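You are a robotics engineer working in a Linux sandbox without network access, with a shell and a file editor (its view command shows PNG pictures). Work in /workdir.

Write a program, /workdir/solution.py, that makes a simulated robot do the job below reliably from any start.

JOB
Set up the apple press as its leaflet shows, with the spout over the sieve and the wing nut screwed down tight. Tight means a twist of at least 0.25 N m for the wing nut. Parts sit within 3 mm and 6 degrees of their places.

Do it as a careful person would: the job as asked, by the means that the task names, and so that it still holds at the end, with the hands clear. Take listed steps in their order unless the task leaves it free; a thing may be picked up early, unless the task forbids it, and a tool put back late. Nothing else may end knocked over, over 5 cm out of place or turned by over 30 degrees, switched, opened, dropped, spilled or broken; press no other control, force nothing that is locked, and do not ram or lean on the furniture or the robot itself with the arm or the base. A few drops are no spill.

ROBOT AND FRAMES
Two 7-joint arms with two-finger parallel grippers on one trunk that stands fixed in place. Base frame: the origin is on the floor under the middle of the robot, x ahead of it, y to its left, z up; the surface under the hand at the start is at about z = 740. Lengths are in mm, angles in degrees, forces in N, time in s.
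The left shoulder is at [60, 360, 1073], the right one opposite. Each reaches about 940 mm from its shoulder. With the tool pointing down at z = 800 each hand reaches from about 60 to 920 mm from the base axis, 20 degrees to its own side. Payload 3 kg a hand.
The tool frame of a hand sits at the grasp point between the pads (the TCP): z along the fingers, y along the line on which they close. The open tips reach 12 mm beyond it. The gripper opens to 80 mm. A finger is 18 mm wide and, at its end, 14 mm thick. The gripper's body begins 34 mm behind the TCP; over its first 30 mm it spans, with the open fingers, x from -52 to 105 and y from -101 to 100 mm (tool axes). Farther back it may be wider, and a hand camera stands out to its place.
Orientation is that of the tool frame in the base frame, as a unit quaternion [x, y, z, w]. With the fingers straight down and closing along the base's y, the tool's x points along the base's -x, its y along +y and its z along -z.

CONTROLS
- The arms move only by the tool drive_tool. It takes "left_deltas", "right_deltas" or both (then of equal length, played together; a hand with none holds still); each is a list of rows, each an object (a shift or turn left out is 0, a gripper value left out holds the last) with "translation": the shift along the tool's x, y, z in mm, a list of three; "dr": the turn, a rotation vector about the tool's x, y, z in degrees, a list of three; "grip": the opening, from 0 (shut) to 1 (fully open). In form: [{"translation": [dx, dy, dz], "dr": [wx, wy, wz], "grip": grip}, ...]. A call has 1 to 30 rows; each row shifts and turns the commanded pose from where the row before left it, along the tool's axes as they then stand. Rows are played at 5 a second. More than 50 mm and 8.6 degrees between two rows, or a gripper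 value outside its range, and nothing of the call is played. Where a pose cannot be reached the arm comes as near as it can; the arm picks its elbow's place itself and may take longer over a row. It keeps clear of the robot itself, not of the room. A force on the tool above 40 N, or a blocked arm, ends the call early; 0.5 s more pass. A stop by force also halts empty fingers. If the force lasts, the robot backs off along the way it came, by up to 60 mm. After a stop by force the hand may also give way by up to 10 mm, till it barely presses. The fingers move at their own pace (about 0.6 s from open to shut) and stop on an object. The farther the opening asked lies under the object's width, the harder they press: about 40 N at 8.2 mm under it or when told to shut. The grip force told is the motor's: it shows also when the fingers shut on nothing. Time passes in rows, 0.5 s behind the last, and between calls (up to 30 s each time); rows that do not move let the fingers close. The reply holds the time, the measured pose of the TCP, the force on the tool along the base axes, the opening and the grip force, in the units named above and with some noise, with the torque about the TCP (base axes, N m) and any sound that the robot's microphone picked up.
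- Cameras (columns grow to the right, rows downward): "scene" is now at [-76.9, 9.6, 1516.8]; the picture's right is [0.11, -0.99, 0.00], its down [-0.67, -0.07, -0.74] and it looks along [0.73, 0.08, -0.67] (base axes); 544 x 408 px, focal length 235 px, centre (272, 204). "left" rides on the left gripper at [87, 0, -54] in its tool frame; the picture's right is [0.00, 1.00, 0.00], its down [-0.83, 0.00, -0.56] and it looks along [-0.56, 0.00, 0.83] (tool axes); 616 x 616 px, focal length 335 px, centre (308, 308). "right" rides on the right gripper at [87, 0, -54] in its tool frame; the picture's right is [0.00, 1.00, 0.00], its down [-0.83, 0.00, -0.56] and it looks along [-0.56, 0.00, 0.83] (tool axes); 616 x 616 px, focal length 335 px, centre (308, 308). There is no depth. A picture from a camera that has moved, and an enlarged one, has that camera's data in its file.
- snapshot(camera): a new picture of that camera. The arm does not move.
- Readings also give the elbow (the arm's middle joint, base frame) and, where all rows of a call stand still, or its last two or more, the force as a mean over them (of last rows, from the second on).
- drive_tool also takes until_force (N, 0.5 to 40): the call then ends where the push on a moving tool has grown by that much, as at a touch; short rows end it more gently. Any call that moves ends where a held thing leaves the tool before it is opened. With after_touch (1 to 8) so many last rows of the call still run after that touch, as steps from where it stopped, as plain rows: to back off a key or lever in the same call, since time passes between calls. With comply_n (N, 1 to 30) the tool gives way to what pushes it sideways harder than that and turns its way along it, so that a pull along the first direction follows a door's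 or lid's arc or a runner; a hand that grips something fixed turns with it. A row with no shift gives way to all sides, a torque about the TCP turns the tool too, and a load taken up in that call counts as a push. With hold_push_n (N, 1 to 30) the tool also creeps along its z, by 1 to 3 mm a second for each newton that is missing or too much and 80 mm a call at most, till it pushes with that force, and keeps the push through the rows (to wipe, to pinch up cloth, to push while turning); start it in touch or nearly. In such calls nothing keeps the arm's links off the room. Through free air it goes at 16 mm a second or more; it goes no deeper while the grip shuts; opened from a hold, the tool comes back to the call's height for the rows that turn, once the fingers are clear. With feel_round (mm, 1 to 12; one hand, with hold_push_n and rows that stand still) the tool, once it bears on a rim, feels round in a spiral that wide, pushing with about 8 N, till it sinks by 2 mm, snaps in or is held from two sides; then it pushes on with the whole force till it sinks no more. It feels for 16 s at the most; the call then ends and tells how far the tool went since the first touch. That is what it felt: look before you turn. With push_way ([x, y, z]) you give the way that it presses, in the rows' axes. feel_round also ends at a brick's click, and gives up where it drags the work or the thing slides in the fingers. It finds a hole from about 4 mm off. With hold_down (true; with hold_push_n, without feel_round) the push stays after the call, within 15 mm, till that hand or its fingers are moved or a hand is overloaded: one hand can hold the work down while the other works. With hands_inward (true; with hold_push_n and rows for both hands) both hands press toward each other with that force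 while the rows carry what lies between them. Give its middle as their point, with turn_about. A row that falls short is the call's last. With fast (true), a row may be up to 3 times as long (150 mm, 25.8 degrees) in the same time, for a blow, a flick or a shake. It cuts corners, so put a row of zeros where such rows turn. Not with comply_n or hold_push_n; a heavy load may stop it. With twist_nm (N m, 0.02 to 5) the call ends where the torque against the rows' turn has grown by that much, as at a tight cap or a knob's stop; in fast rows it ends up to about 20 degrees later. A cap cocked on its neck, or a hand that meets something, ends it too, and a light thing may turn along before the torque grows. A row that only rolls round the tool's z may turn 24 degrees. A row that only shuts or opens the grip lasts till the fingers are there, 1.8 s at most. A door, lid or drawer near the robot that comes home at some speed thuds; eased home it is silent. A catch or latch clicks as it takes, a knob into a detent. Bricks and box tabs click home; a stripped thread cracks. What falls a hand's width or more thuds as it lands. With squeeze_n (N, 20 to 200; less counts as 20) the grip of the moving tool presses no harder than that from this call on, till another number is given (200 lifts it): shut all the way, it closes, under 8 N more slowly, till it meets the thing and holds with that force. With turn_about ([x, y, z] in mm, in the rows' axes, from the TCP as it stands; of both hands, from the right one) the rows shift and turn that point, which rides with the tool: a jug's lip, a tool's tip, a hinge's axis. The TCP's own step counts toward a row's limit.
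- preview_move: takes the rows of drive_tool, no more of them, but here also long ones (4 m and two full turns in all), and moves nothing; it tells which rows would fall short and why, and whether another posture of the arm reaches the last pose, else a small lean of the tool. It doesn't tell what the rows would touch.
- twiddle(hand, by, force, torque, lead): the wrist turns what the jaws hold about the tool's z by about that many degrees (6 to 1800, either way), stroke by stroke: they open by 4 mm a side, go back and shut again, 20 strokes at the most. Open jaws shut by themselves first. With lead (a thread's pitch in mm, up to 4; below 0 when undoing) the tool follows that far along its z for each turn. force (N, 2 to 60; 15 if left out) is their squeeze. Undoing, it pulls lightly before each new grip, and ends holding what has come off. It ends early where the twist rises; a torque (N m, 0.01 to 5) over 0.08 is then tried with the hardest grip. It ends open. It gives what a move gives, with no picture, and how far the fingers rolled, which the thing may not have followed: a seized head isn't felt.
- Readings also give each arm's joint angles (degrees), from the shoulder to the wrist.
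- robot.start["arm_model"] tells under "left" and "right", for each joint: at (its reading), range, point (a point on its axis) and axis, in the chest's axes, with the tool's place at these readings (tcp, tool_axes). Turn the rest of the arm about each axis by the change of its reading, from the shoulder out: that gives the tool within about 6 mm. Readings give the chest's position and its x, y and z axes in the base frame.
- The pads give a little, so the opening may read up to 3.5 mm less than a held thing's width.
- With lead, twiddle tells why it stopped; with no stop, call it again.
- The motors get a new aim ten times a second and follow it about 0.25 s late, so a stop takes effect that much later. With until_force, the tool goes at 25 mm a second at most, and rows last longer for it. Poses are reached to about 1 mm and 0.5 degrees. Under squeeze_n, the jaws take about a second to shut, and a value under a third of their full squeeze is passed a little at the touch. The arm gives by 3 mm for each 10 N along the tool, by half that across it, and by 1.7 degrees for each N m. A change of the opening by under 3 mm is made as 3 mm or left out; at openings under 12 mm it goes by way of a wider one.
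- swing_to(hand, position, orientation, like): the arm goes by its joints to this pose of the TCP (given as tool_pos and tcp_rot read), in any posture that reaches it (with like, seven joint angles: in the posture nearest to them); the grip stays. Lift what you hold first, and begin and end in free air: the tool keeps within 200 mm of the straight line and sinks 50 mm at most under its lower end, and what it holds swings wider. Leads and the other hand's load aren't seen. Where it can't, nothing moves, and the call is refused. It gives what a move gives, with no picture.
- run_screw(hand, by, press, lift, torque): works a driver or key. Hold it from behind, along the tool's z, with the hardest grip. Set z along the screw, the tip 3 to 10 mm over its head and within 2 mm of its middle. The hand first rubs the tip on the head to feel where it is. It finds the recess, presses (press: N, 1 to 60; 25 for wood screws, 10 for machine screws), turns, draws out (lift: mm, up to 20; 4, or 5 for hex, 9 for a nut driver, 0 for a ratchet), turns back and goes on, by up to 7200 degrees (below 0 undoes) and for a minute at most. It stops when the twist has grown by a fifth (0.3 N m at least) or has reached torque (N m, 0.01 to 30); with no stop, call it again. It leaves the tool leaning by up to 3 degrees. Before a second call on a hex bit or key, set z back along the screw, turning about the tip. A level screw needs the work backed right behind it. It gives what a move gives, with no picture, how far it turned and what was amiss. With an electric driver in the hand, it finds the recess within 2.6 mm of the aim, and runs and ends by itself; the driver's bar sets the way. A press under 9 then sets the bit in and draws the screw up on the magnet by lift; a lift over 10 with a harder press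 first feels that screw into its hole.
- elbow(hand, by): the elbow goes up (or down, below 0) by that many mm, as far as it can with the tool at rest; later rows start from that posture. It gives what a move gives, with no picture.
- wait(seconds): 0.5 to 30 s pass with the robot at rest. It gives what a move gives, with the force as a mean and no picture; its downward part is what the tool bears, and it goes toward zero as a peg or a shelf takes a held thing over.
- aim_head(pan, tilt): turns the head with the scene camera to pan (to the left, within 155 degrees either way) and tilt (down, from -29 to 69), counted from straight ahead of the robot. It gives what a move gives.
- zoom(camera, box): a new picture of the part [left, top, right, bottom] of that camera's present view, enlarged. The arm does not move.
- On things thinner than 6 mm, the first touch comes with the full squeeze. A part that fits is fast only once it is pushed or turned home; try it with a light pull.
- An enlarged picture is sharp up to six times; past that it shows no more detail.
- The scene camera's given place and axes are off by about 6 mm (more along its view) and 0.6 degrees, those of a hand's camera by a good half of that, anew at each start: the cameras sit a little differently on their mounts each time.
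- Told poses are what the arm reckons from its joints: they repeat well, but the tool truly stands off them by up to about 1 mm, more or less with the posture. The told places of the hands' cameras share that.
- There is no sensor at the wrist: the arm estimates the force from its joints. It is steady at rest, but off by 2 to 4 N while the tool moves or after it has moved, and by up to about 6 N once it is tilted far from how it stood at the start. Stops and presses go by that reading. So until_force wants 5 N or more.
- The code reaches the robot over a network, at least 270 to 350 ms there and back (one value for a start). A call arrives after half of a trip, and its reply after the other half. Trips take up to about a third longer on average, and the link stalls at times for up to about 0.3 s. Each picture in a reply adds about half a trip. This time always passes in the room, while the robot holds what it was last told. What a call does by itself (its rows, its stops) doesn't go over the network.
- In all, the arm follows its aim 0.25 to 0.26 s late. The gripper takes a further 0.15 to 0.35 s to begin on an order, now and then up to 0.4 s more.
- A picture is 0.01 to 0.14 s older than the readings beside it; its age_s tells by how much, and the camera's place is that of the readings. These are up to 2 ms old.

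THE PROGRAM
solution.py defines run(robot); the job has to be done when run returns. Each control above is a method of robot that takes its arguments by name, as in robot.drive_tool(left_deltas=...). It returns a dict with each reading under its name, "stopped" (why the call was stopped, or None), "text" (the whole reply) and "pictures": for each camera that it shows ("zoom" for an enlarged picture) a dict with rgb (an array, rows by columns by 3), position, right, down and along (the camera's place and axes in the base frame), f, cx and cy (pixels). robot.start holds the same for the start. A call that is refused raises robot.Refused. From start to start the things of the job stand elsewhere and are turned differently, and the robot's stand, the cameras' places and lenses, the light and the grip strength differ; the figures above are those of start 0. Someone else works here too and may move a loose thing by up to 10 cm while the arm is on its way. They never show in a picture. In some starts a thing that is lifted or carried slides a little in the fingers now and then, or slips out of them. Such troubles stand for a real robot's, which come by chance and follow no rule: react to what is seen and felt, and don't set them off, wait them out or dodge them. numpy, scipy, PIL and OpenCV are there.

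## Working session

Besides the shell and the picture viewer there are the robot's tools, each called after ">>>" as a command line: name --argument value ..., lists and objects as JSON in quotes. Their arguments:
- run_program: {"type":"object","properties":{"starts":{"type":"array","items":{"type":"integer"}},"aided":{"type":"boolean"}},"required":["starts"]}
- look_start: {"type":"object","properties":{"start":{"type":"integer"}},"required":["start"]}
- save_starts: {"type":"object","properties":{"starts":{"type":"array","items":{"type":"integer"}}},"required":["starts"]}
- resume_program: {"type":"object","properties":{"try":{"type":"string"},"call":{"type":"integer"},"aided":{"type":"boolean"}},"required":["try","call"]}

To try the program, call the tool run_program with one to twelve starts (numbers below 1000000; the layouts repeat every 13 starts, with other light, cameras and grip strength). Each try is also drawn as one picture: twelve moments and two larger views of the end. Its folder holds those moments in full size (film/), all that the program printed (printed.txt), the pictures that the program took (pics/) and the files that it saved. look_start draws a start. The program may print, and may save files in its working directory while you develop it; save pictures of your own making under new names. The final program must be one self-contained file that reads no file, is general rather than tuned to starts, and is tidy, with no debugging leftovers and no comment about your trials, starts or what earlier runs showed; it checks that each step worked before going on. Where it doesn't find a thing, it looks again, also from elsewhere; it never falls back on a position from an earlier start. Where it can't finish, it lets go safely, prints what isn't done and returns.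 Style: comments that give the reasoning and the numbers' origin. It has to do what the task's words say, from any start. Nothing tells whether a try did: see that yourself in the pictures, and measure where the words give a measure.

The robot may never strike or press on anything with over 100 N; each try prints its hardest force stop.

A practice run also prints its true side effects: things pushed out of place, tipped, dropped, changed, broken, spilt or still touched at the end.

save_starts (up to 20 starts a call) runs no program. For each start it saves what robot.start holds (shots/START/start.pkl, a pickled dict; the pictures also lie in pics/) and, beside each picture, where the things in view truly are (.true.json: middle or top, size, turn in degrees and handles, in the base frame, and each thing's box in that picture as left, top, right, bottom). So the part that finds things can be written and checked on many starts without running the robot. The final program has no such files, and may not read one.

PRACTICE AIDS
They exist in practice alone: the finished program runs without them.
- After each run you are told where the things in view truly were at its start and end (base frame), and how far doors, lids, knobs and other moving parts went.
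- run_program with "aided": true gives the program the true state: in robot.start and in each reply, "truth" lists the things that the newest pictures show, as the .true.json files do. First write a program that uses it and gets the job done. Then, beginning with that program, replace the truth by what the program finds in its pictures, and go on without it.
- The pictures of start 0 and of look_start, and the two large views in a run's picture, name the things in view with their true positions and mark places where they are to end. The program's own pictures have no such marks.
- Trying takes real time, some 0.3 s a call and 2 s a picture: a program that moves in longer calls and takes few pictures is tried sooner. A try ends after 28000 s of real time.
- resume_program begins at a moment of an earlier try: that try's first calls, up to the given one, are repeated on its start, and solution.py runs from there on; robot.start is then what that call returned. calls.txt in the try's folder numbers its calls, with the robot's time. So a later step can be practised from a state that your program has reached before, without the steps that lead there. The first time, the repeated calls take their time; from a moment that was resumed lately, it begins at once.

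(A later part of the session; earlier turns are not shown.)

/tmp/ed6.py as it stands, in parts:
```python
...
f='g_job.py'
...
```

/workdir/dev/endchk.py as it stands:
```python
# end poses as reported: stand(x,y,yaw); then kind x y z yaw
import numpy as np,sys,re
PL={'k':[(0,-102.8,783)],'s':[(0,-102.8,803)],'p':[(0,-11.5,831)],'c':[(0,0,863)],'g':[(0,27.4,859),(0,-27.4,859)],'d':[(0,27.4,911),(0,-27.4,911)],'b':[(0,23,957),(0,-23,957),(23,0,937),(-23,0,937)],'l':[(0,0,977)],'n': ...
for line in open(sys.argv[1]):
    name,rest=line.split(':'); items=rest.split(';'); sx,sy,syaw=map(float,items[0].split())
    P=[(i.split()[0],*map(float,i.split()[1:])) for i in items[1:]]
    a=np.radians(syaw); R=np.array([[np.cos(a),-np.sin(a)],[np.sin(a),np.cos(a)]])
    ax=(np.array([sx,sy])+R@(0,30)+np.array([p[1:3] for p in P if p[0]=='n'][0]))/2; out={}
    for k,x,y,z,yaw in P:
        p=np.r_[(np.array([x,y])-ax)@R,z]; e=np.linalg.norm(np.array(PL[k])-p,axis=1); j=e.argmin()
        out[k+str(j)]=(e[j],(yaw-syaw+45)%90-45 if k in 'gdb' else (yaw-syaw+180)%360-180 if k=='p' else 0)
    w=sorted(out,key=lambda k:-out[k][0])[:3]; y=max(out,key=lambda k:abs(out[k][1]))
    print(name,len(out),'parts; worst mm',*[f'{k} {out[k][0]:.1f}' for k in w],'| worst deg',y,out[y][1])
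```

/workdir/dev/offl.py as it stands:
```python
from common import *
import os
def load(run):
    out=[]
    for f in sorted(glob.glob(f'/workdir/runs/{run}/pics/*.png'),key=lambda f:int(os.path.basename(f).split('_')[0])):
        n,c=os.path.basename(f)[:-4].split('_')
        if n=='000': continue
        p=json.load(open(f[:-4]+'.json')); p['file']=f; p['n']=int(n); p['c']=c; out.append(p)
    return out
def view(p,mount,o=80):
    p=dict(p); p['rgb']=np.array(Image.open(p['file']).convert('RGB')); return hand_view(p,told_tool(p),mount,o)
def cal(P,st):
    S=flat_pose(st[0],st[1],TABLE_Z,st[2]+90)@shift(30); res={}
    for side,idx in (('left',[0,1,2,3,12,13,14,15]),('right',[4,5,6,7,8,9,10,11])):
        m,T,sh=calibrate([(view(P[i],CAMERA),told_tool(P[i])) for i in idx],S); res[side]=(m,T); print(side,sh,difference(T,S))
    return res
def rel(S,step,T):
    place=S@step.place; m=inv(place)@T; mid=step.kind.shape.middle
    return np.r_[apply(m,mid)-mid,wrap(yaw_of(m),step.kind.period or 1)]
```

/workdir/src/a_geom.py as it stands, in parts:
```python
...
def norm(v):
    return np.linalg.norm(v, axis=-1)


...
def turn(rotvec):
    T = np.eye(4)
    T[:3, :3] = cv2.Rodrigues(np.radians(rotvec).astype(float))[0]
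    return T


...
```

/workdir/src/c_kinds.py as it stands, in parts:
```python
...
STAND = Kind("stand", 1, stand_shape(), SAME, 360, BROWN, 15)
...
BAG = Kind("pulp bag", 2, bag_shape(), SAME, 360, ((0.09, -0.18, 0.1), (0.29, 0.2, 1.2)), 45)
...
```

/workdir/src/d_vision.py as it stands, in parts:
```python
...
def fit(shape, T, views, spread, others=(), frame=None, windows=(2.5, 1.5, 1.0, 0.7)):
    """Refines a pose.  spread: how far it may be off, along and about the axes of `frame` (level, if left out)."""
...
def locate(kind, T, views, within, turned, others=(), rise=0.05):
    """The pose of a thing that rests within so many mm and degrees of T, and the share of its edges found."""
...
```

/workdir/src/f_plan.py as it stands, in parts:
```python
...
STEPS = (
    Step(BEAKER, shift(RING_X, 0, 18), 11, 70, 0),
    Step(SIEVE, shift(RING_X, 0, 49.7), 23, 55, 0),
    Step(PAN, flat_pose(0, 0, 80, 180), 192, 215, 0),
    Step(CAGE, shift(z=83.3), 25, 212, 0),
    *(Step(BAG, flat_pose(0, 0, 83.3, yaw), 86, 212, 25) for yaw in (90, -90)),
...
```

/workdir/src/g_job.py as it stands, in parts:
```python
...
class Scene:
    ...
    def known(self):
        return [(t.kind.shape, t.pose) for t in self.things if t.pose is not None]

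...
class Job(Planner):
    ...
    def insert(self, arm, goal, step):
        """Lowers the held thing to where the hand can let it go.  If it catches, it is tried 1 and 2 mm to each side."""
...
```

View /tmp/end0.png

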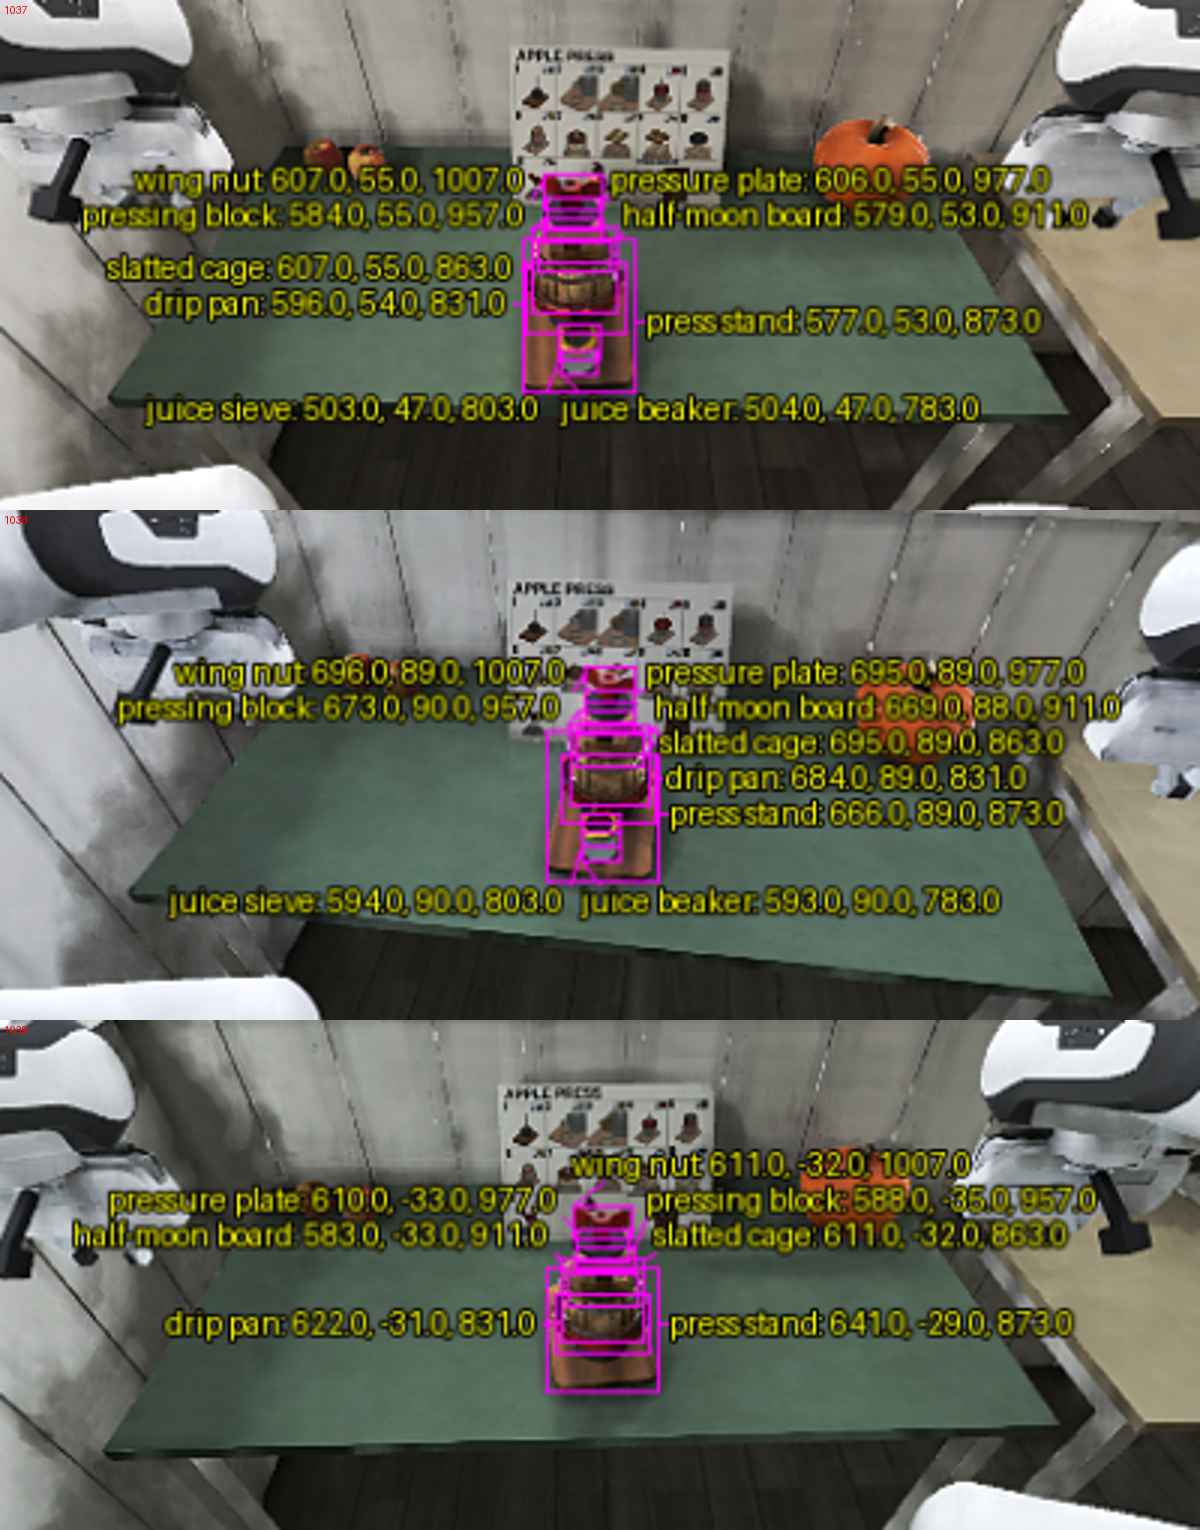

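View /tmp/end1.png

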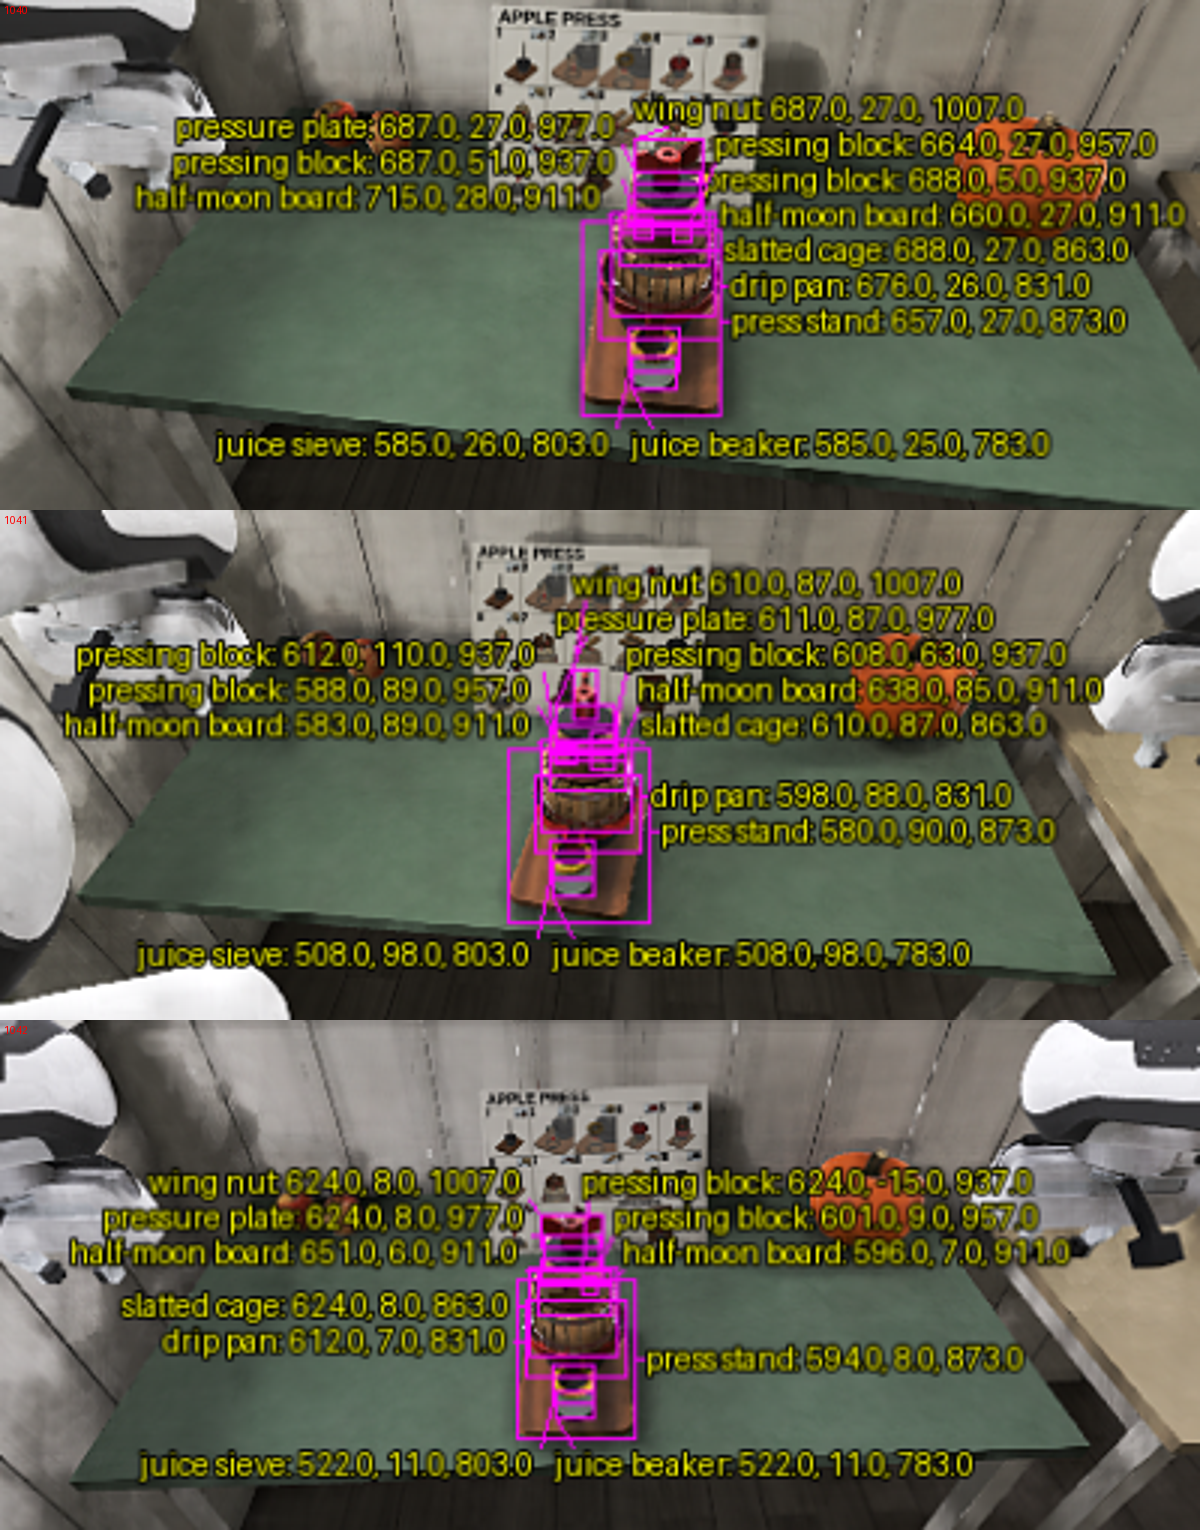

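View /tmp/end2.png

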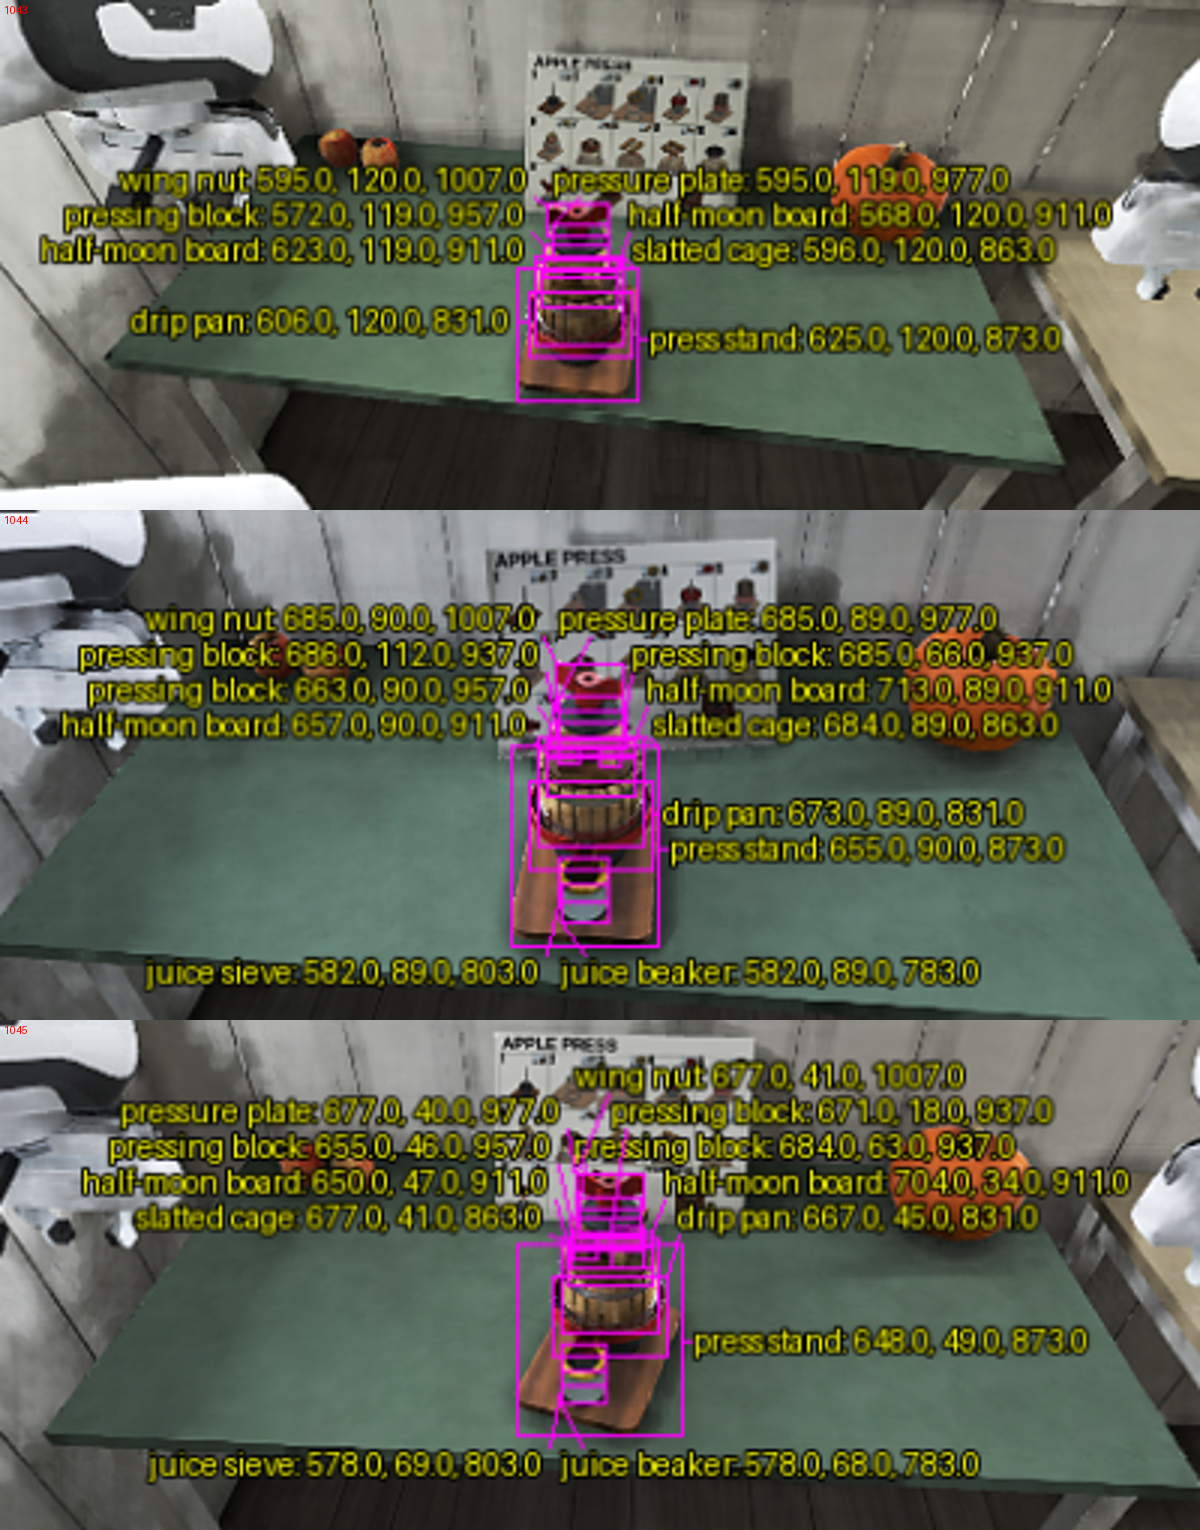

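```bash
cd /workdir; python3 - <<'E'
yaw={int(l.split(':')[0])%13:l.split(':')[1].split(';')[0] for l in open('/tmp/e75.txt')}
D={1037:("577 53","n 607 55 1007;l 606 55 977;b 584 55 957;d 579 53 911;c 607 55 863;p 596 54 831;s 503 47 803;k 504 47 783"),
1038:("666 89","n 696 89 1007;l 695 89 977;b 673 90 957;d 669 88 911;c 695 89 863;p 684 89 831;s 594 90 803;k 593 90 783"),
1039:("641 -29","n 611 -32 1007;l 610 -33 977;b 588 -35 957;d 583 -33 911;c 611 -32 863;p 622 -31 831"),
1040:("657 27","n 687 27 1007;l 687 27 977;b 687 51 937;b 664 27 957;b 688 5 937;d 715 28 911;d 660 27 911;c 688 27 863;p 676 26 831;s 585 26 803;k 585 25 783"),
1041:("580 90","n 610 87 1007;l 611 87 977;b 612 110 937;b 608 63 937;b 588 89 957;d 638 85 911;d 583 89 911;c 610 87 863;p 598 88 831;s 508 98 803;k 508 98 783"),
1042:("594 8","n 624 8 1007;l 624 8 977;b 624 -15 937;b 601 9 957;d 651 6 911;d 596 7 911;c 624 8 863;p 612 7 831;s 522 11 803;k 522 11 783"),
1043:("625 120","n 595 120 1007;l 595 119 977;b 572 119 957;d 568 120 911;d 623 119 911;c 596 120 863;p 606 120 831"),
1044:("655 90","n 685 90 1007;l 685 89 977;b 686 112 937;b 685 66 937;b 663 90 957;d 713 89 911;d 657 90 911;c 684 89 863;p 673 89 831;s 582 89 803;k 582 89 783"),
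1045:("648 49","n 677 41 1007;l 677 40 977;b 671 18 937;b 684 63 937;b 655 46 957;d 650 47 911;d 704 34 911;c 677 41 863;p 667 45 831;s 578 69 803;k 578 68 783")}
with open('/tmp/e81.txt','w') as f:
    for n,(s,p) in D.items():
        y=yaw[n%13].split()[2]; print(n,s,'| same layout before:',yaw[n%13])
        f.write(f"{n}:{s} {y};"+";".join(i+" "+y for i in p.split(';'))+"\n")
E
python3 dev/endchk.py /tmp/e81.txt | cut -d'|' -f1
cat > dev/bagchk.py <<'E'
import sys; sys.path.insert(0,'/workdir/dev')
import offl as O, numpy as np
for line in open('/tmp/e81.txt').read().split('\n')[int(sys.argv[1]):9:2]:
    n=line.split(':')[0]; st=list(map(float,line.split(':')[1].split(';')[0].split()))
    P=O.load(f'081_start{n}'); O.print=lambda *a:None; C=O.cal(P,st)
    groups=[]
    for i,p in enumerate(P):
        if i>16 and p['c']=='zoom':
            if groups and groups[-1][-1]==i-1: groups[-1].append(i)
            else: groups.append([i])
    for g in groups[::-1]:
        best=None
        for side in ('left','right'):
            m,S=C[side]; V=[O.view(P[i],m,30) for i in g[-4:]]; known=[(O.STAND.shape,S)]+[(s.kind.shape,S@s.place) for s in O.STEPS[:6]]; r=[]
            for k in (4,5):
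                step=O.STEPS[k]; oth=known[:k+1]+known[k+2:]
                T0=O.locate(O.BAG,S@step.place,V,5,12,oth)[0]
                T,sh=max((O.fit(O.BAG.shape,X@O.turn(j*O.STITCH*O.EZ),V,(2,2,.7,1,1,3),oth) for X in (T0,S@step.place) for j in (0,-1,1)),key=lambda e:e[1]); e=O.rel(S,step,T); r.append((round(sh,2),round(O.norm(e[:3]),1),round(e[3],1)))
            if best is None or r[0][0]+r[1][0]>best[0][0]+best[1][0]: best=r
        if min(b[0] for b in best)>0.62: print(n,'pic',P[g[-1]]['n'],'bags (share, mm, deg):',[tuple(map(float,b)) for b in best],flush=True); break
    else: print(n,'no group')
E
(OMP_NUM_THREADS=1 timeout 500 python3 dev/bagchk.py 0 > /tmp/b0.txt 2>&1 &  OMP_NUM_THREADS=1 timeout 500 python3 dev/bagchk.py 1 > /tmp/b1.txt 2>&1; wait); sort /tmp/b0.txt /tmp/b1.txt; grep -H . runs/081_start10{37,38,39,40,41,42,43,44,45}/printed.txt | sed 's#runs/081_start##;s#/printed.txt##'
```

```text
1037 577 53 | same layout before: 577 53 -86
1038 666 89 | same layout before: 666 90 -90
1039 641 -29 | same layout before: 641 -29 95
1040 657 27 | same layout before: 657 26 -89
1041 580 90 | same layout before: 580 90 -96
1042 594 8 | same layout before: 594 8 -92
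1043 625 120 | same layout before: 625 120 90
1044 655 90 | same layout before: 655 90 -90
1045 648 49 | same layout before: 648 49 -105
1037 8 parts; worst mm s0 1.7 b1 1.6 k0 1.0 
1038 8 parts; worst mm s0 1.3 d1 1.1 k0 1.0 
1039 6 parts; worst mm l0 1.6 d0 1.4 b0 1.2 
1040 11 parts; worst mm p0 1.2 c0 1.0 s0 0.9 
1041 11 parts; worst mm d0 1.2 b2 1.2 l0 1.1 
1042 10 parts; worst mm d1 1.6 p0 1.0 b2 1.0 
1043 7 parts; worst mm d1 1.2 b0 1.0 l0 1.0 
1044 11 parts; worst mm b3 1.4 c0 1.4 d0 1.2 
1045 11 parts; worst mm p0 1.4 d1 1.3 s0 1.3 
1037 pic 422 bags (share, mm, deg): [(0.97, 1.3, 0.0), (0.97, 1.3, 0.1)]
1038 pic 445 bags (share, mm, deg): [(0.98, 0.5, 0.5), (0.97, 1.4, 0.1)]
1039 pic 242 bags (share, mm, deg): [(0.96, 0.7, 0.3), (0.98, 1.2, -0.2)]
1040 pic 314 bags (share, mm, deg): [(0.96, 0.4, 0.2), (0.97, 1.5, 0.8)]
1041 pic 233 bags (share, mm, deg): [(0.98, 0.3, -0.1), (0.98, 1.0, -0.4)]
1042 pic 431 bags (share, mm, deg): [(0.98, 0.4, -0.5), (0.96, 0.6, 0.7)]
1043 pic 248 bags (share, mm, deg): [(0.94, 0.9, -0.3), (0.95, 0.8, -0.4)]
1044 pic 286 bags (share, mm, deg): [(0.97, 1.1, -0.0), (0.98, 1.5, -2.0)]
1045 pic 236 bags (share, mm, deg): [(0.98, 0.1, 0.3), (0.99, 0.5, 0.1)]
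1037:Looking again: the fingers did not close on a sieve as they should.
1037:The press is set up and the nut is tight.
1038:Looking again: a pulp bag slipped out of the fingers.
1038:Looking again: a block slipped out of the fingers.
1038:The press is set up and the nut is tight.
1039:The press is set up and the nut is tight.
1040:The press is set up and the nut is tight.
1041:Looking again: the fingers did not close on a half-moon board as they should.
1041:Looking again: a wing nut does not seem to be in its place.
1041:The press is set up and the nut is tight.
1042:Looking again: a cage slipped out of the fingers.
1042:Looking again: a pulp bag slipped out of the fingers.
1042:The press is set up and the nut is tight.
1043:Looking again: the fingers met something on their way to a block.
1043:The press is set up and the nut is tight.
1044:The press is set up and the nut is tight.
1045:The press is set up and the nut is tight.
```

```bash
cd /workdir; for n in 1035 1040 1046; do cmp solution.py runs/081_start$n/solution.py && echo "same as $n"; done; grep -nE "open\(|pickle|truth|/workdir|imwrite|\.save\(" solution.py; grep -nE "^(import|from) " solution.py; python3 -m py_compile solution.py && wc -l solution.py
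```

```text
same as 1035
same as 1040
same as 1046
11:import itertools
12:from collections import Counter, namedtuple
13:from contextlib import contextmanager
14:from functools import cached_property
16:import cv2
17:import numpy as np
18:from scipy import ndimage
19:from scipy.spatial import cKDTree
20:from scipy.spatial.transform import Rotation
2404 solution.py
```

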